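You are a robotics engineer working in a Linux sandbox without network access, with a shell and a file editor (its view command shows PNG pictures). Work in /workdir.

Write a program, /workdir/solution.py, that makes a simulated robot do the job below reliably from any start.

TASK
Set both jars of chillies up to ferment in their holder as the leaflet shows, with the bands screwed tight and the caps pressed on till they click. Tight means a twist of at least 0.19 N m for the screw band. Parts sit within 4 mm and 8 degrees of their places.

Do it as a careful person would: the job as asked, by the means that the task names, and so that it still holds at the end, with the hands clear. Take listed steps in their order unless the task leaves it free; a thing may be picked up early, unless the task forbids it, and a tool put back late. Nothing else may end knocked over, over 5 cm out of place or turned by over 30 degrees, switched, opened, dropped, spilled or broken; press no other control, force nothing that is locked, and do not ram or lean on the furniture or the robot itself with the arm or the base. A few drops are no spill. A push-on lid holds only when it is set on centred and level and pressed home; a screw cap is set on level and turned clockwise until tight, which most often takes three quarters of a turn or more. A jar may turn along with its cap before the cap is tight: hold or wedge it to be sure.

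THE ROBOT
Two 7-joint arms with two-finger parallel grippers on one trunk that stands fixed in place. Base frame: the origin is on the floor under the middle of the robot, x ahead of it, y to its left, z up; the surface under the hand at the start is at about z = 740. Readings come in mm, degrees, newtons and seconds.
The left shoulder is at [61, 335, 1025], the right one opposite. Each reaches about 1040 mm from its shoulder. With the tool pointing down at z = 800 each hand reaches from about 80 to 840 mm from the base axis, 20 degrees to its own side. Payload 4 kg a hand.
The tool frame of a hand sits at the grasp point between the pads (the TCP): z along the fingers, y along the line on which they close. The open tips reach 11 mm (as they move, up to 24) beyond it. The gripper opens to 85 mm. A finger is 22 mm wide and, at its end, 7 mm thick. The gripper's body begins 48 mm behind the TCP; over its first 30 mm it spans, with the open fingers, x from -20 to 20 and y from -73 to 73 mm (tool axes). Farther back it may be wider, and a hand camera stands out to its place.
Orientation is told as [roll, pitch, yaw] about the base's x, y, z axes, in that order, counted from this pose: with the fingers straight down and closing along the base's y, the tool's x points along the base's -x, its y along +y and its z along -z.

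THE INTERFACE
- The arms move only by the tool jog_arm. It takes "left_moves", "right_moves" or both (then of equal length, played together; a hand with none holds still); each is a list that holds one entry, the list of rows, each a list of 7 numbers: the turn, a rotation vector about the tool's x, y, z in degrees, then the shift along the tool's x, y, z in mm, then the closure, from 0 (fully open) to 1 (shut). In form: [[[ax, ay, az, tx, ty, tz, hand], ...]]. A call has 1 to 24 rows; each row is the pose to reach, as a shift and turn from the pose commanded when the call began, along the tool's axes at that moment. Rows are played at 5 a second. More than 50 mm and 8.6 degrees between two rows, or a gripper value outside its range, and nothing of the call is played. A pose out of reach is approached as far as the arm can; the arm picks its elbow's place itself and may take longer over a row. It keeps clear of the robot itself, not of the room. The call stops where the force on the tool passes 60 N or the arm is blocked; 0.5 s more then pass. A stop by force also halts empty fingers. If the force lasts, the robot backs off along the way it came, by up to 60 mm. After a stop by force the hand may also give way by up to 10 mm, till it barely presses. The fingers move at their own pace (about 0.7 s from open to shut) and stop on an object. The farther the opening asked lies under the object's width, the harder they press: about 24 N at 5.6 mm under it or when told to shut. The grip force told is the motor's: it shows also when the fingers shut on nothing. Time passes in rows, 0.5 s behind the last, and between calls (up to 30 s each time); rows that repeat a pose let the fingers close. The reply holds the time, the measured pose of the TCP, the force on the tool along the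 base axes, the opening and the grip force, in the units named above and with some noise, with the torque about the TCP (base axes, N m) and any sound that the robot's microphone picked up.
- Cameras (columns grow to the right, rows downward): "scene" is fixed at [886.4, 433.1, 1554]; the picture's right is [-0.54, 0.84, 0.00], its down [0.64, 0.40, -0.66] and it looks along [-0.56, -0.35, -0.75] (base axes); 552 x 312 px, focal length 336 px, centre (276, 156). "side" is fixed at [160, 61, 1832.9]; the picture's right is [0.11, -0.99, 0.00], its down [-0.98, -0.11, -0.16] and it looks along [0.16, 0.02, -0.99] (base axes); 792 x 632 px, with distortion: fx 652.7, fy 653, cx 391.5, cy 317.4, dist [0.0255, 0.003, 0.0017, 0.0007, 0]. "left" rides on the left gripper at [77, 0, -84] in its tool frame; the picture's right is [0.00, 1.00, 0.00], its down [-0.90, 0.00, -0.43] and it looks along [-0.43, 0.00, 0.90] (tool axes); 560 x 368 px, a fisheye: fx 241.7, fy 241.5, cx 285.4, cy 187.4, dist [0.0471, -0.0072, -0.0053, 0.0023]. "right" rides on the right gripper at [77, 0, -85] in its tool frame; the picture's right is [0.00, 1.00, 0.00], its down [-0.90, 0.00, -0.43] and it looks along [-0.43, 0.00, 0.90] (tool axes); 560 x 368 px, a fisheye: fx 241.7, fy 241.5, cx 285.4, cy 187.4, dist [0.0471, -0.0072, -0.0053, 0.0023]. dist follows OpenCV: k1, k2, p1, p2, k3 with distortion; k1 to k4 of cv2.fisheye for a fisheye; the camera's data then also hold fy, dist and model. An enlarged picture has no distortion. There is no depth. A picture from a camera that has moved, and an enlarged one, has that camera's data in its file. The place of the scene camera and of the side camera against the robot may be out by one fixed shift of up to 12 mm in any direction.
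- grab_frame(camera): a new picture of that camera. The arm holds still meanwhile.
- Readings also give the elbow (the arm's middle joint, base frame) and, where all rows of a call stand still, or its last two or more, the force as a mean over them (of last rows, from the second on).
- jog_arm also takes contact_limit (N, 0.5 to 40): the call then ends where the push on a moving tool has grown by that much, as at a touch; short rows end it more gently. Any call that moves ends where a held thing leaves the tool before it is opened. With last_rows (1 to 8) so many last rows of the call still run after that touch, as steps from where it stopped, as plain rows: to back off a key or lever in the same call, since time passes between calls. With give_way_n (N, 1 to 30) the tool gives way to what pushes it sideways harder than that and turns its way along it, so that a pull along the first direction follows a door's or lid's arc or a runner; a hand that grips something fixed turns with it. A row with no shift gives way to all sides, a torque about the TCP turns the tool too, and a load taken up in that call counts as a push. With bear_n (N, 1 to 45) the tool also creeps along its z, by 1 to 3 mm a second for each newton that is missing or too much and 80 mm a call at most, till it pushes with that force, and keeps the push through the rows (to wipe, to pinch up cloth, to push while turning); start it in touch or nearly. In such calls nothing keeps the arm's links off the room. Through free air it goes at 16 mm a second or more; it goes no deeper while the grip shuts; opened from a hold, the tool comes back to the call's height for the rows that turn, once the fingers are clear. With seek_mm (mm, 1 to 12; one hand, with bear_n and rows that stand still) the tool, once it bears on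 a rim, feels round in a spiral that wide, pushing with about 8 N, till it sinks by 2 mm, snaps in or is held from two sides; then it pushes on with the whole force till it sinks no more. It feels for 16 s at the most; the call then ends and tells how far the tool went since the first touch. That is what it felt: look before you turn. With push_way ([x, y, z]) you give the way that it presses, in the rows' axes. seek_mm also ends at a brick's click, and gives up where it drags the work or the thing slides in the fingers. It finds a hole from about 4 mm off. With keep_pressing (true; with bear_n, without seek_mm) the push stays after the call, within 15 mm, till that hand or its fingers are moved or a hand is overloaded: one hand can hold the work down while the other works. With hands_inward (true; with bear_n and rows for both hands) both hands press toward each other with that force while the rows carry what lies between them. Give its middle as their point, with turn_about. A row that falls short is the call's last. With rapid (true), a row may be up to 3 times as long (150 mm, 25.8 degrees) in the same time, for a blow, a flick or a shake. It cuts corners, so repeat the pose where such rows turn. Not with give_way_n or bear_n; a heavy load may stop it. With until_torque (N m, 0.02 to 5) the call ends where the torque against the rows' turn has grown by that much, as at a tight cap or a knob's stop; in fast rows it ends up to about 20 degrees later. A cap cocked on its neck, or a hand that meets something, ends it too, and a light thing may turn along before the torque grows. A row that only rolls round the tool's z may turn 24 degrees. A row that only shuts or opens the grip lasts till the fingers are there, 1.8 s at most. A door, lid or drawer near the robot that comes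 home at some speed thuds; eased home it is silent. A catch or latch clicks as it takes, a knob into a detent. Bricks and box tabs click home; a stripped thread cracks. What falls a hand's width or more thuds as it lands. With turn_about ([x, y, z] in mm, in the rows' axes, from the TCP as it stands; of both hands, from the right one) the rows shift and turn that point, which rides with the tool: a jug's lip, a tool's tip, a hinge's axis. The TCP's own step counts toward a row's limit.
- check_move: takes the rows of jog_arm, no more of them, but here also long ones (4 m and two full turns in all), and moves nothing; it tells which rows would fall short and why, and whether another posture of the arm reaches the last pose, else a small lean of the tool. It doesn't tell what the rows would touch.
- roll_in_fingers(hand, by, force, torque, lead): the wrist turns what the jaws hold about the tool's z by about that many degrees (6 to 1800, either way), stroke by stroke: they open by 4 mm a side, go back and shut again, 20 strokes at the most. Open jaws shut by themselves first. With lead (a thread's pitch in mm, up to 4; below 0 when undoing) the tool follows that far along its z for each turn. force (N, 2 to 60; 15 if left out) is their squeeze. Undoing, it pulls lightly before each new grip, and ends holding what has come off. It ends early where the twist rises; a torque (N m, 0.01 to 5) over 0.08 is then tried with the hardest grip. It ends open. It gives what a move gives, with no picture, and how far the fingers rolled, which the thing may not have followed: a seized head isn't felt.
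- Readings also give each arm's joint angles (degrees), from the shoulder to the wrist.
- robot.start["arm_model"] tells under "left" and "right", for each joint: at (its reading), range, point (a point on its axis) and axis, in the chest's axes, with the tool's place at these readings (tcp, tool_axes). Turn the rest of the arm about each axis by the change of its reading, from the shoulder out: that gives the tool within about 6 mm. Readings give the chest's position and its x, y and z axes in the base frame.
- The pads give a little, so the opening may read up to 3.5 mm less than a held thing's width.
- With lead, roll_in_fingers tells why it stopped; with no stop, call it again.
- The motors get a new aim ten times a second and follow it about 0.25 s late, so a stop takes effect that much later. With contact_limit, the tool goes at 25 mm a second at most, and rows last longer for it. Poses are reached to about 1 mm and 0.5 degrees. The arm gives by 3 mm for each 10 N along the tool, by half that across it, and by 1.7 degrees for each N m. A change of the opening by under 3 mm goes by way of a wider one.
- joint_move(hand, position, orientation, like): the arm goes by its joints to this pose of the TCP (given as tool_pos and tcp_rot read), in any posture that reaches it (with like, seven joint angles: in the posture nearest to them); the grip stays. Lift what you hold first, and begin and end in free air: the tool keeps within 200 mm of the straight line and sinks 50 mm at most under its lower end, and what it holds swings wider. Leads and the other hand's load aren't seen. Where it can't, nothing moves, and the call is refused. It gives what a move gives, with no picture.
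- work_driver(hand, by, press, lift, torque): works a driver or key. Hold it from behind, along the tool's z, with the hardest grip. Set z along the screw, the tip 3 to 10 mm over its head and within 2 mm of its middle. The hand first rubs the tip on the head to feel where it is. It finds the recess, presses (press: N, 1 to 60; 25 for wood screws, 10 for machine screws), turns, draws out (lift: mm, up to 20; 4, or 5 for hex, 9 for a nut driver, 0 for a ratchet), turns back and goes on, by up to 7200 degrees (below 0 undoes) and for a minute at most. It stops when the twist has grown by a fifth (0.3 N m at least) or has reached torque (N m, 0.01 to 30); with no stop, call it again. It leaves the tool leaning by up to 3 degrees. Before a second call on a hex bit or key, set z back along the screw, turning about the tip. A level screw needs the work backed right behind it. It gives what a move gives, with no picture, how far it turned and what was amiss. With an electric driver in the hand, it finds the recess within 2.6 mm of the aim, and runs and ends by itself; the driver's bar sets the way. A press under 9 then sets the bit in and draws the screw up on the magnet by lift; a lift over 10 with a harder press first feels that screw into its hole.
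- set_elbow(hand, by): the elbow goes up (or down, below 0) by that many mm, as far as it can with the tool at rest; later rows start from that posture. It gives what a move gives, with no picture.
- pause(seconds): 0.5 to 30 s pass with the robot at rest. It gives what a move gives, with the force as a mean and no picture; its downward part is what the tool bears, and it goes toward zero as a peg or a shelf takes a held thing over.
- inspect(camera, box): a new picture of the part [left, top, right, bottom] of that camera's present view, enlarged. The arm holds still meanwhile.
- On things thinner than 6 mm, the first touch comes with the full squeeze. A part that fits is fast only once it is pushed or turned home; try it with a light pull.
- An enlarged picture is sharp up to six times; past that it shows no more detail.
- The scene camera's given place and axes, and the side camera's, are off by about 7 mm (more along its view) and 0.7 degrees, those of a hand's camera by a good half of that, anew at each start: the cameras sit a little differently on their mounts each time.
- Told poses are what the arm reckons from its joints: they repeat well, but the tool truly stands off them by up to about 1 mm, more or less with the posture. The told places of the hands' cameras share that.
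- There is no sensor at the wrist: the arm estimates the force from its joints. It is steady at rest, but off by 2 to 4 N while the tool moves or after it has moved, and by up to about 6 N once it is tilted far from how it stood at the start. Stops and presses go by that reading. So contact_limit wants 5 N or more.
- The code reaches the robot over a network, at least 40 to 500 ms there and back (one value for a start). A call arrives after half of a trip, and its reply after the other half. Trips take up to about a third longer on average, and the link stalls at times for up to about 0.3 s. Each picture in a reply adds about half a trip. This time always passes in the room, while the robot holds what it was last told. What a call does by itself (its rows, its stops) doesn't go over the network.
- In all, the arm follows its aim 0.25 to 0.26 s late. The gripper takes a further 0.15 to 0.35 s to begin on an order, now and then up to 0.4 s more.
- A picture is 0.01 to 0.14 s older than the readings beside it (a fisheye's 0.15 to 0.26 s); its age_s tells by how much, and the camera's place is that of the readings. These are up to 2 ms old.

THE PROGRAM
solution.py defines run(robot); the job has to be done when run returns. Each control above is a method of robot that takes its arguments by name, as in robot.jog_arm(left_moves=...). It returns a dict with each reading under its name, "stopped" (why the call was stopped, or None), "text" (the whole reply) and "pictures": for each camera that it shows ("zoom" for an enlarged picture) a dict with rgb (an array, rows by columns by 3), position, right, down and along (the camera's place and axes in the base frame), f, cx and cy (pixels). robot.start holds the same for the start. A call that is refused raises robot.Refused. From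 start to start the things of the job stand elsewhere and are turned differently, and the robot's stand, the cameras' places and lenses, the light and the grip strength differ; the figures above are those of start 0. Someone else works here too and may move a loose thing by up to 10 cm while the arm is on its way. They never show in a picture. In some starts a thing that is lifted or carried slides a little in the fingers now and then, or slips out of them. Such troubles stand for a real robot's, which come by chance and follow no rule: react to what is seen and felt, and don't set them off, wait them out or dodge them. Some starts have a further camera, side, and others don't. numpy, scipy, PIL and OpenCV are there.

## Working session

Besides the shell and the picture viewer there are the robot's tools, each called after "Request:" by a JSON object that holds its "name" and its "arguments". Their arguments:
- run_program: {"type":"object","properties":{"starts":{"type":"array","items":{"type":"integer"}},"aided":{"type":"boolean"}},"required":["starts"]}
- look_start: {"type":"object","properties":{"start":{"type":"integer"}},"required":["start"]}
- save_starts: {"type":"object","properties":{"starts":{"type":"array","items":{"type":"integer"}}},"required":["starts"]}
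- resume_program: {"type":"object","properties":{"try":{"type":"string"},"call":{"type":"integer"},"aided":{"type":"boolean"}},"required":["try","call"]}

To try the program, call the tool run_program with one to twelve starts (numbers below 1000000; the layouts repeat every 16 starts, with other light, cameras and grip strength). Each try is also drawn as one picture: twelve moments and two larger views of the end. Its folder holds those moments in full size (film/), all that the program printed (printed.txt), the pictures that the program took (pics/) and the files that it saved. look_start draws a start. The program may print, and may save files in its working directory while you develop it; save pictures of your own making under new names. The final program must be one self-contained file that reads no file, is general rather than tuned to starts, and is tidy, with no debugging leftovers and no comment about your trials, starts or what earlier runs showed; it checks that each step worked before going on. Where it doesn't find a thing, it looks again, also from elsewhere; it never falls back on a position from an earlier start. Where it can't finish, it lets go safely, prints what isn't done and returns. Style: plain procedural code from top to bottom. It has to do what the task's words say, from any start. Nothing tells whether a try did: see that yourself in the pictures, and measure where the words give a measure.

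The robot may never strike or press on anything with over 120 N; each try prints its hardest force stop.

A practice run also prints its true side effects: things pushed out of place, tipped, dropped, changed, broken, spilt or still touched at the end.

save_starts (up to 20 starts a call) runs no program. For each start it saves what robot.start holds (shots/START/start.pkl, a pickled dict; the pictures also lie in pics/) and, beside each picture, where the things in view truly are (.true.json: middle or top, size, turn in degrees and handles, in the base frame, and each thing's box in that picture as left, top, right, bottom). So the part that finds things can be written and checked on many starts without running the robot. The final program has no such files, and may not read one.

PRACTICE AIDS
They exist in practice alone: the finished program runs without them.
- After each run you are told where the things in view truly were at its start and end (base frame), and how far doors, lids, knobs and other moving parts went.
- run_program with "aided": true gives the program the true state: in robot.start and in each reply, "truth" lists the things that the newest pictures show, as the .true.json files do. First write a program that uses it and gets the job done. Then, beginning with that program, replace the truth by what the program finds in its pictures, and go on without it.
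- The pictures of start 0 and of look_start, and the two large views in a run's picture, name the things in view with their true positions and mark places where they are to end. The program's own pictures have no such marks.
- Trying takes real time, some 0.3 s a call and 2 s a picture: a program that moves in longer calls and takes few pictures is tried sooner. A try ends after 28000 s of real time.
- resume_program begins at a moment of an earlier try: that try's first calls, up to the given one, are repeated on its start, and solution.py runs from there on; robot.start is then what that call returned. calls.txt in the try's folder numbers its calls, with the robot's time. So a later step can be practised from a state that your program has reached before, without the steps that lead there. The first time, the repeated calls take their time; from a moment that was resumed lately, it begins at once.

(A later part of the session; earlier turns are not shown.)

Request:
{"name": "run_program", "arguments": {"starts": [0,3,12,14], "aided": true}}

```text
start 0: the program ran to its end; ended at 859 s after 501 calls; force stops 0; side effects: none; picture: runs/013_start0/film.png
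truly, at the start (base frame, mm): red chilli jar middle [574.0, 419.0, 800.0], turned -80.0 degrees; pickling weight middle [516.0, 245.0, 763.0], turned -114.0 degrees; grommet lid middle [392.0, 280.0, 762.0], turned 71.0 degrees; airlock cup middle [296.0, 355.0, 783.0], turned 150.0 degrees; airlock bell middle [302.0, -46.0, 768.0], turned 36.0 degrees; green chilli jar middle [547.0, -173.0, 800.0], turned -94.0 degrees; pickling weight middle [242.0, -85.0, 758.0], turned -125.0 degrees; grommet lid middle [302.0, -276.0, 762.0], turned -58.0 degrees; airlock cup middle [291.0, 38.0, 783.0], turned 103.0 degrees; airlock bell middle [238.0, -145.0, 750.0], turned 89.0 degrees; screw band middle [292.0, 249.0, 758.0], turned -12.0 degrees; airlock cap middle [275.0, 174.0, 756.0], turned 75.0 degrees; screw band middle [341.0, -168.0, 758.0], turned 38.0 degrees; airlock cap middle [564.0, -264.0, 756.0], turned -38.0 degrees; jar holder middle [470.0, 60.0, 765.0], turned -90.0 degrees; blue prep board middle [420.0, 60.0, 753.0], turned -90.0 degrees
truly, at the end (base frame, mm): red chilli jar middle [471.0, 115.0, 812.0], turned 142.0 degrees; pickling weight middle [471.0, 116.0, 845.0], turned -164.0 degrees; grommet lid middle [471.0, 116.0, 868.0], turned 19.0 degrees; airlock cup middle [471.0, 116.0, 898.0], turned 151.0 degrees; airlock bell middle [472.0, 5.0, 910.0], turned -37.0 degrees; green chilli jar middle [471.0, 6.0, 812.0], turned -100.0 degrees; pickling weight middle [471.0, 5.0, 845.0], turned 124.0 degrees; grommet lid middle [471.0, 6.0, 868.0], turned -172.0 degrees; airlock cup middle [471.0, 6.0, 898.0], turned 41.0 degrees; airlock bell middle [471.0, 116.0, 910.0], turned 179.0 degrees; screw band middle [471.0, 115.0, 860.0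], turned 72.0 degrees; airlock cap middle [471.0, 116.0, 928.0], turned 76.0 degrees; screw band middle [471.0, 6.0, 860.0], turned 72.0 degrees; airlock cap middle [471.0, 6.0, 928.0], turned -42.0 degrees; yellow drumette middle [570.0, -449.0, 759.0], turned -2.0 degrees; red drumette middle [570.0, -512.0, 758.0], turned 176.0 degrees
[76] red jar: the red jar sits askew
[501] Not done: green jar: the cap was not heard to click; red jar: the cap was not heard to click

start 3: the program ran to its end; ended at 49 s after 23 calls; force stops 0; side effects: none; picture: runs/013_start3/film.png
truly, at the start (base frame, mm): red chilli jar middle [657.0, 444.0, 795.0], turned 171.0 degrees; pickling weight middle [603.0, 349.0, 763.0], turned -76.0 degrees; grommet lid middle [472.0, 525.0, 762.0], turned 118.0 degrees; airlock cup middle [439.0, 447.0, 783.0], turned 167.0 degrees; airlock bell middle [290.0, 208.0, 758.0], turned 63.0 degrees; green chilli jar middle [592.0, -24.0, 800.0], turned -105.0 degrees; pickling weight middle [530.0, -228.0, 760.0], turned 43.0 degrees; grommet lid middle [373.0, -63.0, 762.0], turned 156.0 degrees; airlock cup middle [548.0, 318.0, 783.0], turned -170.0 degrees; airlock bell middle [529.0, -25.0, 768.0], turned 80.0 degrees; screw band middle [421.0, 357.0, 758.0], turned -16.0 degrees; airlock cap middle [355.0, 442.0, 756.0], turned 38.0 degrees; screw band middle [397.0, -203.0, 758.0], turned -23.0 degrees; airlock cap middle [638.0, -147.0, 753.0], turned -111.0 degrees; jar holder middle [520.0, 160.0, 765.0], turned -90.0 degrees; blue prep board middle [470.0, 160.0, 753.0], turned -90.0 degrees
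truly, at the end (base frame, mm): red chilli jar middle [657.0, 444.0, 795.0], turned 171.0 degrees; pickling weight middle [603.0, 349.0, 763.0], turned -76.0 degrees; grommet lid middle [472.0, 525.0, 762.0], turned 118.0 degrees; airlock cup middle [439.0, 447.0, 783.0], turned 167.0 degrees; airlock bell middle [290.0, 208.0, 758.0], turned 63.0 degrees; green chilli jar middle [592.0, -24.0, 800.0], turned -105.0 degrees; pickling weight middle [530.0, -228.0, 760.0], turned 43.0 degrees; grommet lid middle [373.0, -63.0, 762.0], turned 156.0 degrees; airlock cup middle [548.0, 318.0, 783.0], turned -170.0 degrees; airlock bell middle [529.0, -25.0, 768.0], turned 80.0 degrees; screw band middle [421.0, 357.0, 758.0], turned -16.0 degrees; airlock cap middle [355.0, 442.0, 756.0], turned 38.0 degrees; screw band middle [397.0, -203.0, 758.0], turned -23.0 degrees; airlock cap middle [638.0, -147.0, 753.0], turned -111.0 degrees
[23] Not done: the jars are not set up: the right arm fell short

start 12: the program ran to its end; ended at 873 s after 387 calls; force stops 0; side effects: none; picture: runs/013_start12/film.png
truly, at the start (base frame, mm): red chilli jar middle [595.0, 183.0, 800.0], turned 75.0 degrees; pickling weight middle [571.0, 398.0, 761.0], turned -56.0 degrees; grommet lid middle [431.0, 257.0, 762.0], turned -68.0 degrees; airlock cup middle [372.0, 111.0, 783.0], turned 64.0 degrees; airlock bell middle [364.0, 329.0, 768.0], turned -70.0 degrees; green chilli jar middle [532.0, -163.0, 800.0], turned -136.0 degrees; pickling weight middle [662.0, -352.0, 763.0], turned 61.0 degrees; grommet lid middle [344.0, -134.0, 757.0], turned -135.0 degrees; airlock cup middle [486.0, 15.0, 766.0], turned -95.0 degrees; airlock bell middle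 [494.0, -341.0, 768.0], turned -169.0 degrees; screw band middle [511.0, 219.0, 758.0], turned 105.0 degrees; airlock cap middle [653.0, 372.0, 756.0], turned 152.0 degrees; screw band middle [563.0, -354.0, 758.0], turned 72.0 degrees; airlock cap middle [374.0, -246.0, 756.0], turned 150.0 degrees; jar holder middle [570.0, 10.0, 765.0], turned -90.0 degrees; blue prep board middle [520.0, 10.0, 753.0], turned -90.0 degrees
truly, at the end (base frame, mm): red chilli jar middle [571.0, 65.0, 812.0], turned -81.0 degrees; pickling weight middle [572.0, 64.0, 845.0], turned -122.0 degrees; grommet lid middle [571.0, 65.0, 868.0], turned -133.0 degrees; airlock cup middle [571.0, 65.0, 898.0], turned 64.0 degrees; airlock bell middle [572.0, 65.0, 910.0], turned -72.0 degrees; green chilli jar middle [570.0, -44.0, 812.0], turned -104.0 degrees; pickling weight middle [570.0, -43.0, 845.0], turned 0.0 degrees; grommet lid middle [570.0, -43.0, 868.0], turned 166.0 degrees; airlock cup middle [486.0, 15.0, 766.0], turned -95.0 degrees; airlock bell middle [494.0, -341.0, 768.0], turned -169.0 degrees; screw band middle [571.0, 65.0, 860.0], turned -173.0 degrees; airlock cap middle [571.0, 65.0, 928.0], turned 153.0 degrees; screw band middle [570.0, -44.0, 860.0], turned 161.0 degrees; airlock cap middle [374.0, -246.0, 756.0], turned 150.0 degrees
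[307] green jar: no clear grasp of the cup was found
[308] green jar: no clear grasp of the cup was found
[310] green jar: no clear grasp of the cup was found
[311] green jar: no clear grasp of the cup was found
[313] green jar: no clear grasp of the cup was found
[314] green jar: no clear grasp of the cup was found
[316] green jar: no clear grasp of the cup was found
[317] green jar: no clear grasp of the cup was found
[387] Not done: green jar: the cup and all after it are not in place; red jar: the cap was not heard to click

start 14: the program ran to its end; ended at 53 s after 24 calls; force stops 0; side effects: none; picture: runs/013_start14/film.png
truly, at the start (base frame, mm): red chilli jar middle [394.0, 282.0, 800.0], turned 159.0 degrees; pickling weight middle [476.0, 306.0, 763.0], turned -106.0 degrees; grommet lid middle [671.0, 470.0, 762.0], turned 174.0 degrees; airlock cup middle [337.0, 172.0, 773.0], turned -156.0 degrees; airlock bell middle [672.0, 83.0, 768.0], turned -10.0 degrees; green chilli jar middle [430.0, -23.0, 800.0], turned 0.0 degrees; pickling weight middle [576.0, -177.0, 763.0], turned -15.0 degrees; grommet lid middle [427.0, -228.0, 762.0], turned 62.0 degrees; airlock cup middle [615.0, 285.0, 783.0], turned -15.0 degrees; airlock bell middle [511.0, -101.0, 768.0], turned 131.0 degrees; screw band middle [579.0, 438.0, 758.0], turned 40.0 degrees; airlock cap middle [419.0, 459.0, 756.0], turned 31.0 degrees; screw band middle [642.0, -256.0, 758.0], turned 151.0 degrees; airlock cap middle [580.0, -61.0, 756.0], turned -34.0 degrees; blue prep board middle [520.0, 110.0, 753.0], turned -90.0 degrees; jar holder middle [570.0, 110.0, 765.0], turned -90.0 degrees
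truly, at the end (base frame, mm): red chilli jar middle [394.0, 282.0, 800.0], turned 159.0 degrees; pickling weight middle [476.0, 306.0, 763.0], turned -106.0 degrees; grommet lid middle [671.0, 470.0, 762.0], turned 174.0 degrees; airlock cup middle [337.0, 172.0, 773.0], turned -156.0 degrees; airlock bell middle [672.0, 83.0, 768.0], turned -10.0 degrees; green chilli jar middle [430.0, -23.0, 800.0], turned 0.0 degrees; pickling weight middle [576.0, -177.0, 763.0], turned -15.0 degrees; grommet lid middle [427.0, -228.0, 762.0], turned 62.0 degrees; airlock cup middle [615.0, 285.0, 783.0], turned -15.0 degrees; airlock bell middle [511.0, -101.0, 768.0], turned 131.0 degrees; screw band middle [579.0, 438.0, 758.0], turned 40.0 degrees; airlock cap middle [419.0, 459.0, 756.0], turned 31.0 degrees; screw band middle [642.0, -256.0, 758.0], turned 151.0 degrees; airlock cap middle [580.0, -61.0, 756.0], turned -34.0 degrees
[24] Not done: the jars are not set up: the right arm fell short
```

```bash
cd /workdir; tail -8 runs/013_start3/log.txt | cut -c1-260; tail -6 runs/013_start14/log.txt | cut -c1-260; echo; grep -v "   mv \|  prior\|  loose" runs/013_start0/log.txt | cut -c1-200 | awk 'NR<8 || NR>19' | head -130
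```

```text
  13   20.2   holder [-5.69, 1.41, -12.97, -0.14, 0.14, -0.01] [520.18, 159.7, 0.5] q 1.00 cpu 0.2
  14   24.4    mv l [ 416.   159.5  936.2 -359.9    0.    -0. ] e [-0.   0.2 -0.4] F [-0.2, 1.9, 0.2] Tz 0.02 w 85.2   
  15   24.4   labels 1.00
  17   33.4    mv l [ 469.6  276.4 1079.6  -90.1    0.2   -0.1] e [ 0.3 -0.3 -0.1] F [-0.8, -0.1, -1.8] Tz -0.13 w 85.2   
  19   35.6    mv l [ 467.7  477.1 1079.   -90.1   -0.1    0. ] e [ 0.1  0.4 -0.7] F [-0.3, 1.6, -1.6] Tz 0.07 w 85.2   
  21   37.9    mv l [ 300.8  479.9 1080.7  -90.1   -0.1    0. ] e [ 0.8 -0.1  0.7] F [-0.6, 0.5, -3.7] Tz -0.03 w 85.2   
  23   48.5    mv r [ 298.7 -479.7 1080.5 -259.9    0.    -0.2] e [-1.3  0.3  0.5] F [-1.5, 0.2, -1.7] Tz -0.19 w 85.2   
  23   48.5 PRINT Not done: the jars are not set up: the right arm fell short
  16   28.4   labels 1.00
  18   37.4    mv l [ 519.8  227.  1080.1  -89.9   -0.2   -0. ] e [0.2 0.1 0.4] F [-0.1, -1.2, -0.1] Tz 0.0 w 85.3   
  20   39.5    mv l [ 519.5  427.  1079.8  -90.    -0.     0.1] e [0.1 0.1 0.1] F [0.1, 0.8, 0.2] Tz 0.03 w 85.3   
  22   42.3    mv l [ 300.9  480.1 1079.8  -90.    -0.     0.1] e [ 0.9  0.1 -0.2] F [1.5, 0.0, 0.8] Tz -0.04 w 85.3   
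  24   53.0    mv r [ 300.5 -480.  1080.3 -259.1   -0.1   -0.1] e [0.5 0.  0.3] F [1.5, -0.2, 0.3] Tz -0.05 w 85.3   
  24   53.0 PRINT Not done: the jars are not set up: the right arm fell short

  13   18.8   holder [0.02, -3.56, -10.26, -0.29, 0.07, -0.03] [468.12, 60.24, 0.21] q 0.99 cpu 0.2
  15   22.9   labels 1.00
  32   53.4   holder [-0.1, -2.24, 3.07, -0.09, 0.19, 0.06] [470.32, 58.8, -0.07] q 1.00 cpu 0.1
  37   62.5       lid [389.4 279.2 750.1] tilt 0.2 score 1.00 | err [-2.6 -0.9  0.1] tilt 0 yaw 71.0
  37   62.5       cap [273.6 175.8 749.7] tilt 0.2 score 1.00 | err [-1.4  1.9 -0.3] tilt 0 yaw 75.0
  37   62.5       lid [ 301.1 -276.9  749.6] tilt 0.4 score 0.98 | err [-0.9 -0.9 -0.4] tilt 0 yaw -58.0
  37   62.5       band [290.5 246.6 749.6] tilt 0.2 score 0.96 | err [-1.5 -2.4 -0.4] tilt 0 yaw -12.0
  37   62.5       weight [274.6 334.8 748.9] tilt 0.9 score 0.68 | err [-241.6   89.7   -1.1] tilt 0 yaw -114.0
  37   62.5       weight [273.2   2.1 753.1] tilt 28.9 score 0.68 | err [24.9 86.6  6.5] tilt 17 yaw -125.0
  37   62.5       weight [275.   57.9 755.8] tilt 32.1 score 0.67 | err [ 26.  142.7   8.8] tilt 17 yaw -125.0
  37   62.5       weight [ 612.3 -370.7  744.2] tilt 15.7 score 0.67 | err [ 373.8 -285.5   -1.3] tilt 17 yaw -125.0
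  37   62.5       weight [ 639.4 -153.6  739.9] tilt 0.5 score 0.63 | err [397.4 -68.5  -5.1] tilt 17 yaw -125.0
  37   62.5       weight [ 616.  -438.4  739.9] tilt 1.6 score 0.63 | err [ 374.1 -353.7   -5.1] tilt 17 yaw -125.0
  37   62.5       weight [279.4 428.3 749.9] tilt 0.4 score 0.61 | err [-236.5  183.4   -0.1] tilt 0 yaw -114.0
  37   62.5       weight [312.6  95.7 750. ] tilt 0.6 score 0.60 | err [ 70.5 180.8   5. ] tilt 17 yaw -125.0
  37   62.5      leaflet {'way': -8, 'foot': np.float64(607.6943938134317), 'ends': (np.float64(-53.17408150420305), np.float64(388.92733795318725))}
  37   62.5 ===== green jar green jar
  38   62.5   grasp (array([ 547.2, -173.7,  814.3, -285. ,    0. ,   -0. ,    0. ]), 76) cpu 0.1
  41   72.3   CLOSE green jar [ 547.5 -174.4  749.4] tilt 0.2 score 0.77 | err [ 0.4 -1.3 -0.6] tilt 0 yaw -94.0 cpu 0.5
  42   72.3   grasp (array([ 547.5, -174.4,  814.3, -285. ,    0. ,   -0. ,    0. ]), 76) cpu 0.1
  49   85.3   HELD green jar [431.1   3.8 818.6] tilt 0.4 score 0.67 | err [ 0.3 -1.5 -0.4] tilt 0 yaw 11.0 tool [-0.3  0.  64.4] [0.2 0.3]
  50   85.3   holder [-0.0, 0.0, -0.0, -0.0, 0.0, 0.0] [470.49, 58.77, -0.08] q 0.91 cpu 0.0
  50   85.3   TARGET [470.4   3.8] pocket [470.4   3.8]
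  52   90.1   LOWER above 3.1 foot [470.7   3.8   0.1]
  56   95.6   PLACED green jar [469.8   3.5 760.8] tilt 0.4 score 0.78 | err [ 0.1 -1.6 -1.2] tilt 0 yaw 12.0 shift [-0.6 -0.3 -1.2]
  56   95.6 ===== red jar red jar
  58   99.6   grasp (array([572.2, 419.4, 814.3, -90. ,   0. ,  -0. ,   0. ]), 76) cpu 0.1
  61  103.2   CLOSE red jar [572.4 418.1 748.7] tilt 0.4 score 0.85 | err [-1.3 -0.7 -1.3] tilt 0 yaw -80.0 cpu 0.4
  62  103.2   grasp (array([572.4, 418.1, 814.3, -90. ,   0. ,  -0. ,   0. ]), 76) cpu 0.1
  69  116.3   HELD red jar [431.  114.1 816.9] tilt 0.6 score 0.45 | err [-1.8  0.5 -1.1] tilt 0 yaw -170.0 tool [-1.1 -0.2 64.9] [ 0.3 -0.4]
  70  116.3   holder [0.0, 0.0, -0.0, 0.0, -0.0, -0.0] [468.66, 60.69, 0.27] q 0.59 cpu 0.0
  70  116.3   TARGET [468.4 115.7] pocket [468.4 115.7]
  72  120.9   LOWER above 2.2 foot [468.  116.1  -0.8]
  76  125.6   PLACED red jar [466.3 116.4 758.4] tilt 0.5 score 0.58 | err [-3.3  0.3 -3.6] tilt 0 yaw -169.0 shift [-2.1  0.7 -3.6]
  76  125.6 PRINT red jar: the red jar sits askew
  78  127.0   grasp (array([ 466.9,  116.3,  822.7, -180. ,    0. ,    0.5,   -0. ]), 76) cpu 0.1
  81  129.0   CLOSE red jar [466.4 116.3 759.2] tilt 0.5 score 0.48 | err [-3.2  0.3 -2.8] tilt 0 yaw -169.0 cpu 0.3
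  82  129.0   grasp (array([ 466.9,  116.3,  823.6, -180. ,    0. ,    0.5,   -0. ]), 76) cpu 0.1
  89  139.6   HELD red jar [430.5 116.6 819.6] tilt 1.2 score 0.51 | err [-1.5  0.2 -0.4] tilt 0 yaw -169.0 tool [-0.6 -0.8 62.9] [0.9 0.6]
  90  139.6   holder [0.0, 0.0, -0.0, 0.0, -0.0, -0.0] [468.66, 60.63, 0.29] q 0.59 cpu 0.0
  90  139.6   TARGET [468.4 115.6] pocket [468.4 115.6]
  93  144.7   LOWER above 14.5 foot [467.8 115.2  11.5]
  96  148.2   HELD red jar [430.5 116.7 818. ] tilt 1.2 score 0.50 | err [-1.8  1.  -1. ] tilt 0 yaw -169.0 tool [-0.2 -1.5 63.3] [0.6 0.9]
  97  148.2   holder [0.0, 0.0, -0.0, 0.0, -0.0, -0.0] [468.43, 60.82, 0.3] q 0.58 cpu 0.0
  97  148.2   TARGET [468.1 115.8] pocket [468.1 115.8]
 100  154.2   LOWER above 2.3 foot [468.7 116.3  -0.7]
 104  158.5   PLACED red jar [468.1 115.8 759. ] tilt 0.5 score 0.61 | err [-2.5  0.8 -3. ] tilt 0 yaw -169.0 shift [-0.1  0.  -3. ]
 104  158.5 ===== red jar weight
 105  158.5   grasp (array([ 513.6,  244.3,  789.9, -180. ,    0. ,   -0. ,    0. ]), 32) cpu 0.1
 108  161.2   CLOSE weight [514.7 245.3 750.4] tilt 0.3 score 0.96 | err [-1.2  0.3  0.4] tilt 0 yaw -114.0 cpu 0.3
 109  161.2   grasp (array([ 514.7,  245.3,  789.9, -180. ,    0. ,   -0. ,    0. ]), 32) cpu 0.1
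 116  172.1   HELD weight [430.  116.1 899.9] tilt 0.6 score 0.93 | err [-1.9  1.1 -0.1] tilt 0 yaw -114.0 tool [-0.4 -0.8 41.1] [0.3 0.1]
 117  172.1   holder [0.0, 0.0, -0.0, 0.0, -0.0, -0.0] [468.25, 60.59, 0.24] q 0.43 cpu 0.0
 117  172.1   TARGET [468.  115.6] pocket [468.  115.6]
 119  176.5   LOWER above 0.0 foot [468.6 115.8  79.9]
 123  180.6   PLACED weight [468.3 115.4 832.3] tilt 0.3 score 0.95 | err [-1.6  0.4  0.3] tilt 0 yaw -115.0 shift [ 0.3 -0.2  0.3]
 123  180.6 ===== green jar weight
 124  180.6   grasp (array([ 233.4,  -84.5,  782.9, -173.4,    1.5,  -13.1,    0. ]), 32) cpu 0.4
 127  184.1   CLOSE weight [244.3 -83.1 746.1] tilt 17.0 score 0.98 | err [-1.5  1.9  0.5] tilt 17 yaw -125.0 cpu 0.6
 128  184.1   grasp (array([ 232.6,  -83.2,  784.2, -179.5,    0.2,  -17. ,    0. ]), 32) cpu 0.3
 135  194.4   HELD weight [430.9   7.5 900.9] tilt 0.3 score 0.74 | err [-1.2  0.5 -0.1] tilt 1 yaw -125.0 tool [ 0.2 -0.9 39.9] [-0.1  0.1]
 136  194.4   holder [0.0, 0.0, -0.0, 0.0, 0.0, 0.0] [467.78, 61.12, 0.16] q 0.43 cpu 0.0
 136  194.4   TARGET [467.9   6.1] pocket [467.9   6.1]
 138  199.0   LOWER above -0.5 foot [468.4   6.4  80.5]
 142  203.3   PLACED weight [468.5   6.3 832.3] tilt 0.3 score 0.95 | err [-1.4  0.3  0.3] tilt 0 yaw -124.0 shift [0.6 0.2 0.3]
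 142  203.3 ===== green jar lid
 144  207.2   grasp (array([ 301.1, -276.9,  785.8, -180. ,    0. ,   -0. ,    0. ]), 38) cpu 0.1
 147  210.5   CLOSE lid [ 301.4 -276.7  750.1] tilt 0.2 score 0.97 | err [-0.5 -0.7  0.1] tilt 0 yaw -58.0 cpu 0.4
 148  210.5   grasp (array([ 301.4, -276.7,  785.8, -180. ,    0. ,   -0. ,    0. ]), 38) cpu 0.1
 155  220.9   HELD lid [430.6   5.5 900.5] tilt 0.4 score 0.98 | err [ 0.6 -0.5  0.5] tilt 1 yaw -59.0 tool [ 0.3  0.1 35. ] [0.  0.4]
 156  220.9   holder [-0.0, 0.0, -0.0, -0.0, 0.0, 0.0] [470.34, 58.79, -0.09] q 0.48 cpu 0.0
 156  220.9   TARGET [470.3   3.8] pocket [470.3   3.8]
 158  225.0   LOWER above 3.1 foot [470.7   3.8  94.1]
 162  229.1   PLACED lid [470.4   3.5 855.8] tilt 0.2 score 0.97 | err [ 0.5 -1.4 -0.2] tilt 0 yaw -59.0 shift [ 0.2 -0.2 -0.2]
 162  229.1 ===== red jar lid
 164  233.1   grasp (array([ 389.4,  279.2,  785.8, -180. ,    0. ,   -0. ,    0. ]), 38) cpu 0.1
 167  236.5   CLOSE lid [390.4 280.6 749.5] tilt 0.1 score 0.97 | err [-1.6  0.6 -0.5] tilt 0 yaw 71.0 cpu 0.4
 168  236.5   grasp (array([ 390.4,  280.6,  785.8, -180. ,    0. ,   -0. ,    0. ]), 38) cpu 0.1
 175  245.7   HELD lid [431.6 114.6 899.9] tilt 0.6 score 0.97 | err [-1.4  0.5 -0.1] tilt 0 yaw 70.0 tool [ 0.2 -1.1 36.1] [0.3 0.5]
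 176  245.7   holder [-0.0, 0.0, -0.0, 0.0, -0.0, -0.0] [468.5, 60.94, 0.28] q 0.44 cpu 0.0
 176  245.7   TARGET [468.2 115.9] pocket [468.2 115.9]
 178  249.6   LOWER above 2.7 foot [468.2 115.8  93.7]
 182  253.7   PLACED lid [468.  115.5 855.8] tilt 0.2 score 0.97 | err [-2.   0.5 -0.2] tilt 0 yaw 69.0 shift [-0.3 -0.4 -0.2]
 182  253.7 ===== red jar band
 183  253.7   grasp (array([ 290.1,  248.6,  772.7, -165. ,    0. ,   -0. ,    0. ]), 74) cpu 0.1
 186  256.8   CLOSE band [290.6 249.9 750.4] tilt 0.4 score 0.99 | err [-1.4  0.8  0.4] tilt 0 yaw -12.0 cpu 0.5
 187  256.8   grasp (array([ 290.6,  249.9,  772.7, -165. ,    0. ,   -0. ,    0. ]), 74) cpu 0.1
 194  267.5   HELD band [430.4 117.  918.6] tilt 0.6 score 0.82 | err [-1.6  0.9  0.6] tilt 1 yaw -26.0 tool [ 0.2 -0.9 21.8] [-0.3  0.4]
 195  267.5   TARGET [468.1 115.9] pocket [468.2 115.9]
 197  272.3   LOWER above 3.4 foot [468.3 115.8  96.4]
 201  276.4   PLACED band [468.2 115.7 857.7] tilt 0.5 score 0.99 | err [-1.8  0.7 -0.3] tilt 0 yaw -26.0 shift [ 0.1 -0.2 -0.3]
 245  415.6   PLACED band [467.2 115.5 851.6] tilt 0.6 score 0.93 | err [-1.7  0.6 -0.4] tilt 0 yaw 77.0 shift [-1.1 -0.2  0.6]
 246  415.6   YAWS [('red jar', 147.0), ('band', 77.0)]
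 253  429.8   TIGHT True
 254  429.8   YAWS [('red jar', 142.0), ('band', 72.0)]
 254  429.8 ===== green jar band
 256  434.0   grasp (array([ 339.9, -166.3,  772.7, -180. ,    0. ,   -0. ,    0. ]), 74) cpu 0.1
 259  438.0   CLOSE band [ 341.2 -168.7  750.8] tilt 0.5 score 0.99 | err [ 0.2 -0.7  0.8] tilt 0 yaw 38.0 cpu 0.5
 260  438.0   grasp (array([ 341.2, -168.7,  772.7, -180. ,    0. ,   -0. ,    0. ]), 74) cpu 0.1
 267  448.4   HELD band [432.    5.7 918.9] tilt 0.3 score 0.98 | err [ 1.  -1.2  0.9] tilt 0 yaw 38.0 tool [ 0.7  0.2 21.7] [-0.3  0. ]
 268  448.4   TARGET [470.8   3.9] pocket [468.8   5.9]
 270  453.3   LOWER above 3.6 foot [470.9   3.3  96.6]
 274  457.6   PLACED band [470.8   3.5 858.1] tilt 0.4 score 0.97 | err [ 0.8 -1.6  0.1] tilt 0 yaw 38.0 shift [ 0.  -0.4  0.1]
 319  600.6   PLACED band [471.6   3.1 852. ] tilt 0.3 score 0.90 | err [ 0.6 -0.8  0. ] tilt 0 yaw 115.0 shift [ 0.8 -0.3  1. ]
 320  600.6   YAWS [('green jar', -61.0), ('band', 115.0)]
 343  647.6   TIGHT True
 344  647.6   YAWS [('green jar', -100.0), ('band', 72.0)]
 344  647.6 ===== green jar cup
 345  647.6   grasp (array([ 287.8,   35.2,  817.2, -120. ,    0. ,   -0. ,    0. ]), 50) cpu 0.1
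 348  650.3   CLOSE cup [290.9  36.7 749.8] tilt 0.6 score 0.99 | err [ 0.2 -1.1 -0.2] tilt 0 yaw 103.0 cpu 0.3
 349  650.3   grasp (array([ 290.9,   36.7,  817.2, -120. ,    0. ,   -0. ,    0. ]), 50) cpu 0.1
 356  660.7   HELD cup [430.9   5.6 917.4] tilt 0.6 score 0.99 | err [ 0.1 -0.7 -0.6] tilt 1 yaw 43.0 tool [-0.3 -0.1 67. ] [0.4 0.4]
 357  660.7   TARGET [471.1   4.5] pocket [468.8   5.9]
 359  665.1   LOWER above 3.1 foot [470.6   4.2 103.1]
 363  669.1   PLACED cup [471.    4.4 864.8] tilt 0.4 score 0.98 | err [ 0.3 -0.6 -0.2] tilt 0 yaw 43.0 shift [-0.  -0.2 -0.2]
 363  669.1 ===== red jar cup
 365  673.4   grasp (array([ 293.2,  356.7,  817.2, -180. ,    0. ,   -0. ,    0. ]), 50) cpu 0.1
 368  677.1   CLOSE cup [294.1 355.2 749.6] tilt 0.5 score 0.98 | err [-1.6  0.3 -0.4] tilt 0 yaw 150.0 cpu 0.3
 369  677.1   grasp (array([ 294.1,  355.2,  817.2, -180. ,    0. ,   -0. ,    0. ]), 50) cpu 0.1
 376  687.7   HELD cup [429.9 116.4 917.2] tilt 1.0 score 0.99 | err [-2.6  0.8 -0.8] tilt 1 yaw 150.0 tool [-0.5 -0.7 67.3] [ 0.7 -0.5]
 377  687.7   TARGET [469.1 117.1] pocket [468.2 115.9]
 379  692.2   LOWER above 2.4 foot [468.7 117.2 102.4]
 383  696.3   PLACED cup [468.6 116.8 864.2] tilt 0.5 score 0.97 | err [-2.1  0.8 -0.8] tilt 0 yaw 151.0 shift [-0.4 -0.3 -0.8]
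 383  696.3 ===== red jar bell
 384  696.3   grasp (array([ 250.2, -122. ,  787.8, -105. ,    0. ,   -0. ,    0. ]), 40) cpu 0.1
 387  700.5   CLOSE bell [ 217.9 -142.8  751.7] tilt 94.0 score 0.69 | err [-2.2  1.4  0.5] tilt 89 yaw 89.0 cpu 0.4
 393  715.9   closed end [-1.   0.   0.1]
 394  715.9   grasp (array([ 219.6, -142.9,  767.9, -182.3,   -1.1,  -26. ,    0. ]), 40) cpu 0.1
 397  718.4   CLOSE bell [ 218.8 -142.7  748.5] tilt 89.7 score 0.87 | err [-1.2  2.  -1.5] tilt 89 yaw 89.0 cpu 0.4
 398  718.4   grasp (array([ 228.8, -142.9,  767.3, -181. ,   -0. ,   -0.3,    0. ]), 40) cpu 0.1
```

```bash
cd /workdir; awk '$1>=201 && $1<=254' runs/013_start0/log.txt | cut -c1-230 | sed 's/   mv//'; echo ...; awk '$1>=319 && $1<=344' runs/013_start0/log.txt | cut -c1-250| sed 's/   mv//'
```

```text
 201  276.4   PLACED band [468.2 115.7 857.7] tilt 0.5 score 0.99 | err [-1.8  0.7 -0.3] tilt 0 yaw -26.0 shift [ 0.1 -0.2 -0.3]
 202  280.5  l [468.5 116.3 902.5 -78.2   0.1   0.1] e [ 0.3  0.6 -0.2] F [-1.9, -0.5, 2.2] Tz -0.07 w 72.0   
 203  281.9  l [468.5 115.5 880.7 -78.4   0.1   0.1] e [ 0.3 -0.2 -0. ] F [-1.7, -0.8, 1.9] Tz 0.05 w 72.0   
 204  283.7  l [468.4 115.3 880.8 -78.3   0.1   0.1] e  F [-1.2, -0.9, 1.8] Tz -0.19 w 56.4   
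 205  290.8  l [ 467.2  114.7  877.5 -328.4    0.1   -0.1] e [-1.1 -0.9 -3.2] F [-3.0, 1.5, 9.4] Tz 0.0 w 56.4 {'bear_n': 8}  
 206  292.5  l [ 467.   114.8  877.5 -328.4   -0.    -0.1] e  F [-1.4, 0.3, 1.6] Tz 0.02 w 72.5   
 208  300.4  l [468.2 116.2 900.  -77.9   0.   -0.1] e [-0.   0.5  0.6] F [-2.0, 0.6, 0.7] Tz 0.01 w 72.5   
 209  301.8  l [468.  116.3 877.2 -78.2   0.   -0.1] e [-0.2  0.6 -0.2] F [-0.9, 0.3, 2.0] Tz -0.08 w 72.5   
 210  303.9  l [468.1 116.3 877.5 -78.1   0.   -0.1] e  F [-0.9, 0.5, 1.5] Tz -0.06 w 55.9   
 211  310.9  l [ 468.   114.4  874.  -328.3    0.    -0.2] e [-0.2 -1.5 -3.4] F [-2.1, -0.5, 7.6] Tz 0.08 w 55.2 {'bear_n': 8}  
 212  312.8  l [ 468.   114.3  874.  -328.3    0.    -0.2] e  F [-0.9, 0.7, 2.0] Tz -0.04 w 72.5   
 214  320.8  l [468.7 115.6 896.  -78.    0.1  -0.2] e [ 0.5 -0.1  0.1] F [-1.3, 0.3, 1.3] Tz 0.03 w 72.5   
 215  322.1  l [468.9 115.8 873.6 -78.3   0.1  -0.2] e [ 0.7  0.1 -0.3] F [-0.8, 0.2, 1.5] Tz 0.02 w 72.5   
 216  323.9  l [469.1 115.8 873.9 -78.3   0.1  -0.2] e  F [-1.1, 0.5, 1.4] Tz -0.12 w 56.8   
 217  330.9  l [ 468.2  115.7  868.9 -328.4    0.1   -0.3] e [-0.2 -0.  -4.9] F [-3.0, 0.6, 7.2] Tz 0.1 w 55.2 {'bear_n': 8}  
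 218  332.7  l [ 468.1  115.7  868.8 -328.4    0.1   -0.3] e  F [-1.1, 1.2, 1.3] Tz 0.05 w 72.5   
 220  340.7  l [468.9 115.9 893.7 -78.1  -0.    0.2] e [ 0.7  0.2 -2. ] F [-1.5, 0.4, 0.8] Tz -0.02 w 72.5   
 221  342.1  l [469.  115.8 871.6 -78.2   0.1   0.2] e [ 0.8  0.1 -2.1] F [-0.4, 0.2, 0.4] Tz -0.08 w 72.5   
 222  344.1  l [469.2 115.7 871.9 -78.2  -0.    0.2] e  F [-0.8, 0.5, 0.3] Tz 0.02 w 56.8   
 223  351.1  l [ 468.3  115.4  867.  -328.2    0.    -0. ] e [-0.2 -0.3 -6.1] F [-3.0, -2.1, 6.5] Tz 0.03 w 55.2 {'bear_n': 8}  
 224  352.9  l [ 468.2  115.4  867.  -328.2    0.1   -0.1] e  F [-1.3, -1.0, -0.2] Tz 0.01 w 72.5   
 226  360.9  l [469.2 116.  893.8 -78.2   0.2   0.5] e [ 1.   0.3 -1.9] F [-1.7, -0.4, 1.9] Tz -0.06 w 72.5   
 227  362.3  l [468.7 116.4 871.5 -78.3   0.2   0.5] e [ 0.5  0.7 -2.2] F [-2.2, -0.6, 2.3] Tz 0.09 w 72.5   
 228  364.1  l [469.1 116.5 872.  -78.3   0.2   0.6] e  F [-1.2, -0.2, 1.4] Tz -0.09 w 56.8   
 229  371.1  l [ 467.6  115.2  868.2 -328.4   -0.     0.2] e [-0.8 -0.7 -4.9] F [-1.7, -2.1, 8.1] Tz 0.05 w 55.2 {'bear_n': 8}  
 230  372.9  l [ 467.5  115.1  868.2 -328.4    0.     0.1] e  F [0.1, 0.6, 2.3] Tz 0.0 w 72.5   
 232  380.8  l [468.1 115.  896.1 -78.5   0.   -0.1] e [-0.1 -0.7  0.4] F [-0.5, 0.1, 2.5] Tz -0.07 w 72.5   
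 233  382.2  l [467.9 115.1 874.2 -78.5   0.   -0.1] e [-0.3 -0.6  0.5] F [-1.4, -0.8, 1.4] Tz 0.16 w 72.5   
 234  384.2  l [468.4 115.2 874.6 -78.5  -0.1  -0.1] e  F [-1.0, -0.6, 0.9] Tz 0.01 w 56.8   
 235  391.2  l [ 468.1  115.3  870.5 -328.5    0.    -0.4] e [-0.  -0.2 -3.4] F [-0.6, 0.0, 6.3] Tz 0.14 w 55.2 {'bear_n': 8}  
 236  393.0  l [ 468.   115.2  870.5 -328.8    0.    -0.4] e  F [-2.2, 0.1, 1.0] Tz 0.03 w 72.5   
 238  400.9  l [467.8 115.7 892.8 -77.9   0.    0.3] e [-0.4 -0.  -2.9] F [-1.0, -0.4, 1.1] Tz -0.02 w 72.5   
 239  402.3  l [467.8 115.8 871.  -78.1   0.    0.4] e [-0.4  0.1 -2.7] F [-1.3, -0.2, 2.0] Tz -0.02 w 72.5   
 240  404.1  l [468.5 115.7 871.9 -78.1  -0.    0.2] e  F [-0.9, 0.2, 4.1] Tz -0.01 w 56.8   
 241  411.1  l [ 467.9  115.2  867.2 -328.2    0.    -0. ] e [-0.2 -0.5 -5.7] F [-1.6, -1.2, 8.1] Tz -0.02 w 55.2 {'bear_n': 8}  
 242  412.9  l [ 467.8  115.2  867.1 -328.4    0.    -0. ] e  F [-1.3, 0.1, 1.4] Tz 0.0 w 72.5   
 243  414.0  l [ 468.   115.4  900.5 -328.4   -0.    -0.1] e [ 0.1  0.2 -1.7] F [-2.0, -0.8, 0.5] Tz 0.14 w 72.5   
 244  415.6  l [ 481.5  124.3  933.8 -328.4    0.     0.4] e [ 0.3  0.6 -1.7] F [-1.8, -0.4, 0.4] Tz -0.02 w 72.5   
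 245  415.6   PLACED band [467.2 115.5 851.6] tilt 0.6 score 0.93 | err [-1.7  0.6 -0.4] tilt 0 yaw 77.0 shift [-1.1 -0.2  0.6]
 246  415.6   YAWS [('red jar', 147.0), ('band', 77.0)]
 247  421.2  l [ 467.4  116.   919.2 -168.6   -0.3    0.3] e [ 0.2  0.5 -0.6] F [-2.1, -0.2, 1.9] Tz -0.02 w 36.3   
 248  422.1  l [ 467.2  115.3  898.5 -168.2    0.3    0.3] e [ 0.  -0.2 -1.3] F [-2.7, 0.5, 1.8] Tz 0.04 w 36.3   
 249  423.9  l [ 467.4  115.3  890.7 -168.2    0.3    0.3] e [ 0.2 -0.2  4.9] F [-1.8, 0.7, 3.1] Tz 0.03 w 36.3 {'contact_limit': 6} stopped in row 5 (left hand): the force on the tool changed by as much 
 250  425.5  l [ 467.6  115.   890.2 -168.2    0.2   -0.4] e  F [-6.3, 3.4, 28.3] Tz 0.0 w 37.3 {'bear_n': 30}  
 251  427.3  l [ 469.6  114.2  890.9 -181.6    0.3   -0.2] e [ 2.  -0.8  0.7] F [-2.4, 1.3, 4.5] Tz -0.01 w 34.5 {'bear_n': 30, 'until_torque': 0.4} stopped in row 4 (left hand): the torque grew by the amount asked; the 
 252  428.4  l [ 469.8  112.8  890.3 -181.8   -0.    -0.2] e  F [-2.5, -0.3, 3.4] Tz 0.05 w 36.8 {'bear_n': 3}  
 253  429.8  l [ 469.4  114.4  923.8 -181.7    0.2   -0.3] e [-0.4  1.6 -1.5] F [-1.1, 0.0, 1.0] Tz 0.04 w 36.3   
 253  429.8   TIGHT True
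 254  429.8   YAWS [('red jar', 142.0), ('band', 72.0)]
 254  429.8 ===== green jar band
...
 319  600.6   PLACED band [471.6   3.1 852. ] tilt 0.3 score 0.90 | err [ 0.6 -0.8  0. ] tilt 0 yaw 115.0 shift [ 0.8 -0.3  1. ]
 320  600.6   YAWS [('green jar', -61.0), ('band', 115.0)]
 321  606.2  r [ 471.5    3.1  917.9 -100.5   -0.1   -0.2] e [-0.1 -0.  -1.9] F [0.6, -1.6, 0.2] Tz 0.03 w 36.3   
 322  607.2  r [ 471.5    3.3  898.4 -100.5   -0.1   -0.2] e [-0.1  0.2 -1.4] F [-1.8, -2.0, 1.1] Tz 0.12 w 36.3   
 323  608.9  r [ 471.1    3.1  890.4 -100.6   -0.1   -0.2] e [-0.5 -0.   4.6] F [0.2, -1.3, 2.5] Tz 0.11 w 36.3 {'contact_limit': 6} stopped in row 5 (right hand): the force on the tool changed by as muc 
 324  610.6  r [ 472.1    3.1  890.  -100.6    0.1    0.1] e  F [-7.2, -7.6, 26.4] Tz 0.19 w 37.5 {'bear_n': 30}  
 325  615.0  r [ 476.7    5.1  889.3 -160.     0.2   -1.3] e [ 4.6  2.  -0.7] F [-1.6, -2.4, 29.4] Tz 0.36 w 38.0 {'bear_n': 30, 'until_torque': 0.4}  
 327  617.7  r [ 472.3    5.3  890.4 -160.4   -0.    -0.2] e  F [-1.5, 0.5, 3.7] Tz 0.07 w 36.3 {'bear_n': 3}  
 327  617.7  r [ 472.3    5.3  890.4 -160.4   -0.    -0.2] e  F [-1.5, 0.5, 3.7] Tz 0.07 w 36.3 {'bear_n': 3}  
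 328  619.0  r [ 472.9    2.7  922.1 -160.4   -0.4   -0.3] e [ 0.6 -2.6 -3.3] F [-0.6, -0.4, 1.4] Tz -0.02 w 35.6   
 329  622.0  r [ 471.8    3.2  919.9 -100.5    0.2   -0. ] e [0.2 0.1 0.1] F [0.2, -3.5, 0.6] Tz 0.07 w 35.6   
 330  622.9  r [ 472.1    3.5  899.1 -100.5    0.2   -0. ] e [ 0.5  0.4 -0.7] F [-0.9, 0.7, -0.8] Tz 0.18 w 35.6   
 331  624.5  r [ 471.4    3.3  890.5 -100.5    0.2   -0. ] e [-0.2  0.2  4.7] F [0.4, -2.4, 2.5] Tz 0.12 w 35.6 {'contact_limit': 6} stopped in row 5 (right hand): the force on the tool changed by as muc 
 332  626.3  r [ 472.9    4.   889.9 -100.4    0.3    0.2] e  F [-5.8, -7.4, 29.5] Tz 0.19 w 37.5 {'bear_n': 34}  
 333  631.3  r [ 479.9    6.2  889.1 -159.8    0.7   -1.7] e [ 7.   2.2 -0.8] F [2.4, -5.1, 32.3] Tz 0.39 w 38.4 {'bear_n': 34, 'until_torque': 0.4}  
 334  633.0  r [ 476.7    4.4  890.9 -160.7    0.4   -0.8] e  F [2.7, -2.3, 9.7] Tz 0.1 w 36.8 {'bear_n': 3}  
 336  635.4  r [ 477.     4.5  924.5 -160.6    0.    -0.7] e [ 0.3  0.1 -1.4] F [-1.1, -0.7, -1.2] Tz -0.04 w 35.6   
 336  635.4  r [ 477.     4.5  924.5 -160.6    0.    -0.7] e [ 0.3  0.1 -1.4] F [-1.1, -0.7, -1.2] Tz -0.04 w 35.6   
 337  638.4  r [ 471.3    3.1  919.1 -100.7   -0.    -0.2] e [-0.3 -0.  -0.7] F [0.2, -2.6, 3.0] Tz 0.11 w 35.6   
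 338  639.3  r [ 471.3    2.9  899.2 -100.7   -0.1   -0.2] e [-0.3 -0.2 -0.6] F [-1.5, -1.0, -0.1] Tz 0.06 w 35.6   
 339  641.0  r [ 471.9    2.9  890.5 -100.7   -0.1   -0.2] e [ 0.3 -0.2  4.7] F [0.4, -3.6, 1.2] Tz 0.1 w 35.6 {'contact_limit': 6} stopped in row 5 (right hand): the force on the tool changed by as muc 
 340  642.8  r [ 472.6    3.1  890.2 -100.7    0.1   -0.1] e  F [-3.2, -7.8, 27.9] Tz 0.07 w 37.3 {'bear_n': 38}  
 341  645.1  r [ 475.2    5.2  889.  -117.9    0.3   -0.3] e [ 2.6  2.1 -1.2] F [0.0, -2.1, -0.4] Tz 0.1 w 49.2 {'bear_n': 38, 'until_torque': 0.4} stopped in row 5 (right hand): the torque grew by the amount asked; th 
 342  646.2  r [ 474.1    6.5  890.3 -117.8    0.7   -0.5] e  F [-0.9, -1.8, 4.7] Tz 0.08 w 36.8 {'bear_n': 3}  
 343  647.6  r [ 474.6    5.8  922.8 -117.8    0.7   -0.5] e [ 0.5 -0.7 -2.5] F [0.7, -4.1, 1.5] Tz 0.02 w 36.3   
 343  647.6   TIGHT True
 344  647.6   YAWS [('green jar', -100.0), ('band', 72.0)]
 344  647.6 ===== green jar cup
```

```bash
cd /workdir; awk '$1>=455' runs/013_start0/log.txt | grep -v "prior\|loose\|grasp" | cut -c1-270| sed 's/   mv//' | tail -32; echo; awk '$1>=305 && $1<=312' runs/013_start12/log.txt | cut -c1-420
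```

```text
 469  814.4   PLACED cap [471.5   5.3 922. ] tilt 0.9 score 0.97 | err [ 0.4 -0.7  0. ] tilt 0 yaw -42.0 shift [-0.   0.7  0. ]
 469  814.4 ===== red jar cap
 470  818.6  r [ 301.9 -479.9 1078.8 -179.9   -0.     0.3] e [ 1.9  0.1 -1.2] F [-2.3, -3.2, -0.6] Tz 0.11 w 9.9   
 472  823.1  l [ 272.9  174.1  857.7 -179.9    0.1    0. ] e [-0.4  0.4 -0.3] F [-1.5, 1.1, 2.3] Tz -0.04 w 57.5   
 474  823.1   CLOSE cap [273.5 175.3 750.1] tilt 0.9 score 0.75 | err [-1.6  1.4  0.1] tilt 0 yaw 75.0 cpu 0.2
 476  825.0  l [ 273.6  174.9  796.8 -179.9    0.2    0. ] e [ 0.1 -0.4 -0. ] F [-0.9, 1.2, 1.0] Tz -0.08 w 57.5   
 478  826.9  l [ 273.5  175.6  775.1 -179.9    0.1    0. ] e [ 0.   0.2 -0.4] F [-1.4, -0.1, 2.1] Tz 0.1 w 57.5 {'contact_limit': 8}  
 479  828.3  l [ 273.6  175.5  775.2 -180.    -0.2   -0.2] e  F [-0.8, 0.4, 1.9] Tz -0.04 w 38.4   
 480  829.2  l [ 273.2  175.8  806.  -180.    -0.2   -0.2] e [-0.3  0.3  0.6] F [-0.8, 0.6, 0.8] Tz -0.05 w 38.4   
 481  832.6  l [ 430.2  116.2  993.7 -180.1   -0.2   -0.2] e [-0.   0.3 -0.6] F [-1.8, 0.3, 0.7] Tz -0.05 w 38.4   
 482  832.6   HELD cap [430.1 116.1 968.5] tilt 0.0 score 0.52 | err [-1.9  0.1 -0.5] tilt 0 yaw 76.0 tool [-0.2 -0.  25.2] [0.2 0.2]
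 483  832.6   TARGET [469.3 117.2] pocket [468.2 115.9]
 484  834.7  l [ 468.7  116.6  960.8 -180.1   -0.2   -0.1] e [-0.7 -0.7 -0.4] F [-0.5, 0.0, 2.2] Tz -0.08 w 38.4   
 485  836.5  l [ 469.2  116.6  946.4 -180.1   -0.3   -0.1] e [-0.  -0.5  1.9] F [-2.2, 0.7, 4.9] Tz -0.02 w 38.4 {'contact_limit': 6}  ['heard: snap']
 485  836.5   LOWER above 2.2 foot [469.1 116.5 159.2]
 486  837.8  l [ 469.3  116.5  946.3 -180.1   -0.3   -0.3] e  F [-2.3, 1.3, 9.9] Tz -0.02 w 38.4 {'bear_n': 10}  
 487  839.2  l [ 469.8  116.   945.7 -180.1   -0.3   -0.6] e  F [-3.9, 2.1, 18.6] Tz -0.09 w 38.4 {'bear_n': 19}  
 488  841.4  l [ 469.7  116.   945.9 -180.1   -0.3   -0.6] e  F [-2.1, 0.3, 2.0] Tz 0.13 w 53.1   
 489  842.5  l [ 469.3  117.1  972.8 -180.1   -0.5   -0.2] e [-0.5  1.1 -7.9] F [-1.6, 0.0, 1.3] Tz 0.02 w 53.1   
 490  844.1  l [ 454.5  117.4 1002.  -180.     0.3   -0.3] e [ 0.4  0.2 -0.5] F [-1.8, -0.2, 1.9] Tz 0.1 w 53.1   
 491  844.1   PLACED cap [469.5 117.  921.6] tilt 0.8 score 0.99 | err [-1.6  1.  -0.4] tilt 0 yaw 76.0 shift [ 0.2 -0.2 -0.4]
 492  845.8  l [ 469.6  116.5  987.2 -180.     0.4   -0.1] e [ 0.3 -0.5 -0.2] F [-1.8, 0.3, 1.4] Tz 0.0 w 9.9   
 493  846.7  l [ 469.1  117.2  967.  -180.     0.1    0.3] e [-0.2  0.2 -0.4] F [-0.9, 0.6, 1.6] Tz 0.1 w 9.9   
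 494  848.5  l [ 469.4  116.6  958.  -180.     0.1    0.3] e [ 0.1 -0.4  4.6] F [-2.0, 0.4, 2.4] Tz 0.04 w 9.9 {'contact_limit': 6} stopped in row 5 (left hand): the force on the tool changed by as much 
 495  849.9  l [ 469.8  116.2  957.5 -180.     0.1   -0.1] e  F [-4.0, 1.8, 20.9] Tz 0.07 w 9.9 {'bear_n': 20}  
 496  851.2  l [ 470.1  115.9  957.3 -180.     0.1   -0.2] e  F [-5.8, 3.2, 31.6] Tz -0.09 w 10.8 {'bear_n': 32}  
 497  852.4  l [ 469.6  116.6  958.  -180.     0.1    0.2] e  F [-1.8, 0.1, 4.6] Tz -0.08 w 9.9 {'bear_n': 3}  
 498  853.7  l [ 469.1  116.9  992.2 -180.     0.1    0.2] e [-0.5  0.3 -0.8] F [-0.4, 0.4, 0.2] Tz 0.04 w 9.9   
 499  855.3  l [ 454.   118.  1001.8 -180.     0.1    0.1] e [-0.1  0.8 -0.7] F [-2.1, -0.9, 0.5] Tz 0.09 w 9.9   
 500  855.3   PLACED cap [469.7 116.4 921.4] tilt 0.8 score 0.96 | err [-1.4  0.4 -0.6] tilt 0 yaw 76.0 shift [ 0.3 -0.8 -0.6]
 501  858.9  l [ 301.8  480.2 1078.5 -180.1   -0.    -0.2] e [ 1.8  0.2 -1.5] F [-2.6, -0.6, 0.5] Tz -0.01 w 9.9   
 501  858.9 PRINT Not done: green jar: the cap was not heard to click; red jar: the cap was not heard to click

 305  732.4    mv r [ 572.   -43.2  891.  -123.5    0.5   -0.6] e  F [0.5, -0.5, 3.4] Tz 0.02 w 35.7 {'bear_n': 3}  
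 306  734.2    mv r [ 572.3  -42.5  925.7 -123.5    0.4   -0.6] e [ 0.3  0.7 -0.3] F [-0.6, 0.1, -0.2] Tz -0.05 w 35.4   
 306  734.2   TIGHT True
 307  734.2   YAWS [('green jar', -104.0), ('band', 161.0)]
 307  734.2 ===== green jar cup
 307  734.2   grasp None cpu 0.1
 307  734.2 PRINT green jar: no clear grasp of the cup was found
 308  736.5    mv r [ 572.3  -43.1  965.7 -123.4    0.5   -0.7] e [ 0.2 -0.1 -0.2] F [-1.0, 0.6, -0.3] Tz -0.07 w 35.4   
 308  736.5   grasp None cpu 0.0
 308  736.5 PRINT green jar: no clear grasp of the cup was found
 309  738.0    mv r [ 572.7  -43.4 1005.3 -123.4    0.4   -0.6] e [ 0.5 -0.4 -0.5] F [-0.5, -1.3, -0.7] Tz -0.15 w 35.4   
 310  742.5    mv r [ 302.4 -480.2 1079.3 -123.2    0.1   -0.1] e [ 2.4 -0.2 -0.7] F [-2.7, 2.0, 0.9] Tz -0.05 w 35.4   
 310  742.5   grasp None cpu 0.1
 310  742.5 PRINT green jar: no clear grasp of the cup was found
 311  744.0    mv l [ 300.9  481.1 1120.5 -180.8   -0.1   -0.2] e [0.5 0.7 0.6] F [0.1, 1.0, 1.1] Tz 0.04 w 36.0   
 311  744.0   grasp None cpu 0.0
 311  744.0 PRINT green jar: no clear grasp of the cup was found
 312  745.6    mv l [ 301.   481.2 1159.4 -180.8   -0.1   -0.2] e [ 0.5  0.6 -0.7] F [-0.4, 0.3, 1.0] Tz -0.08 w 36.0   
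```

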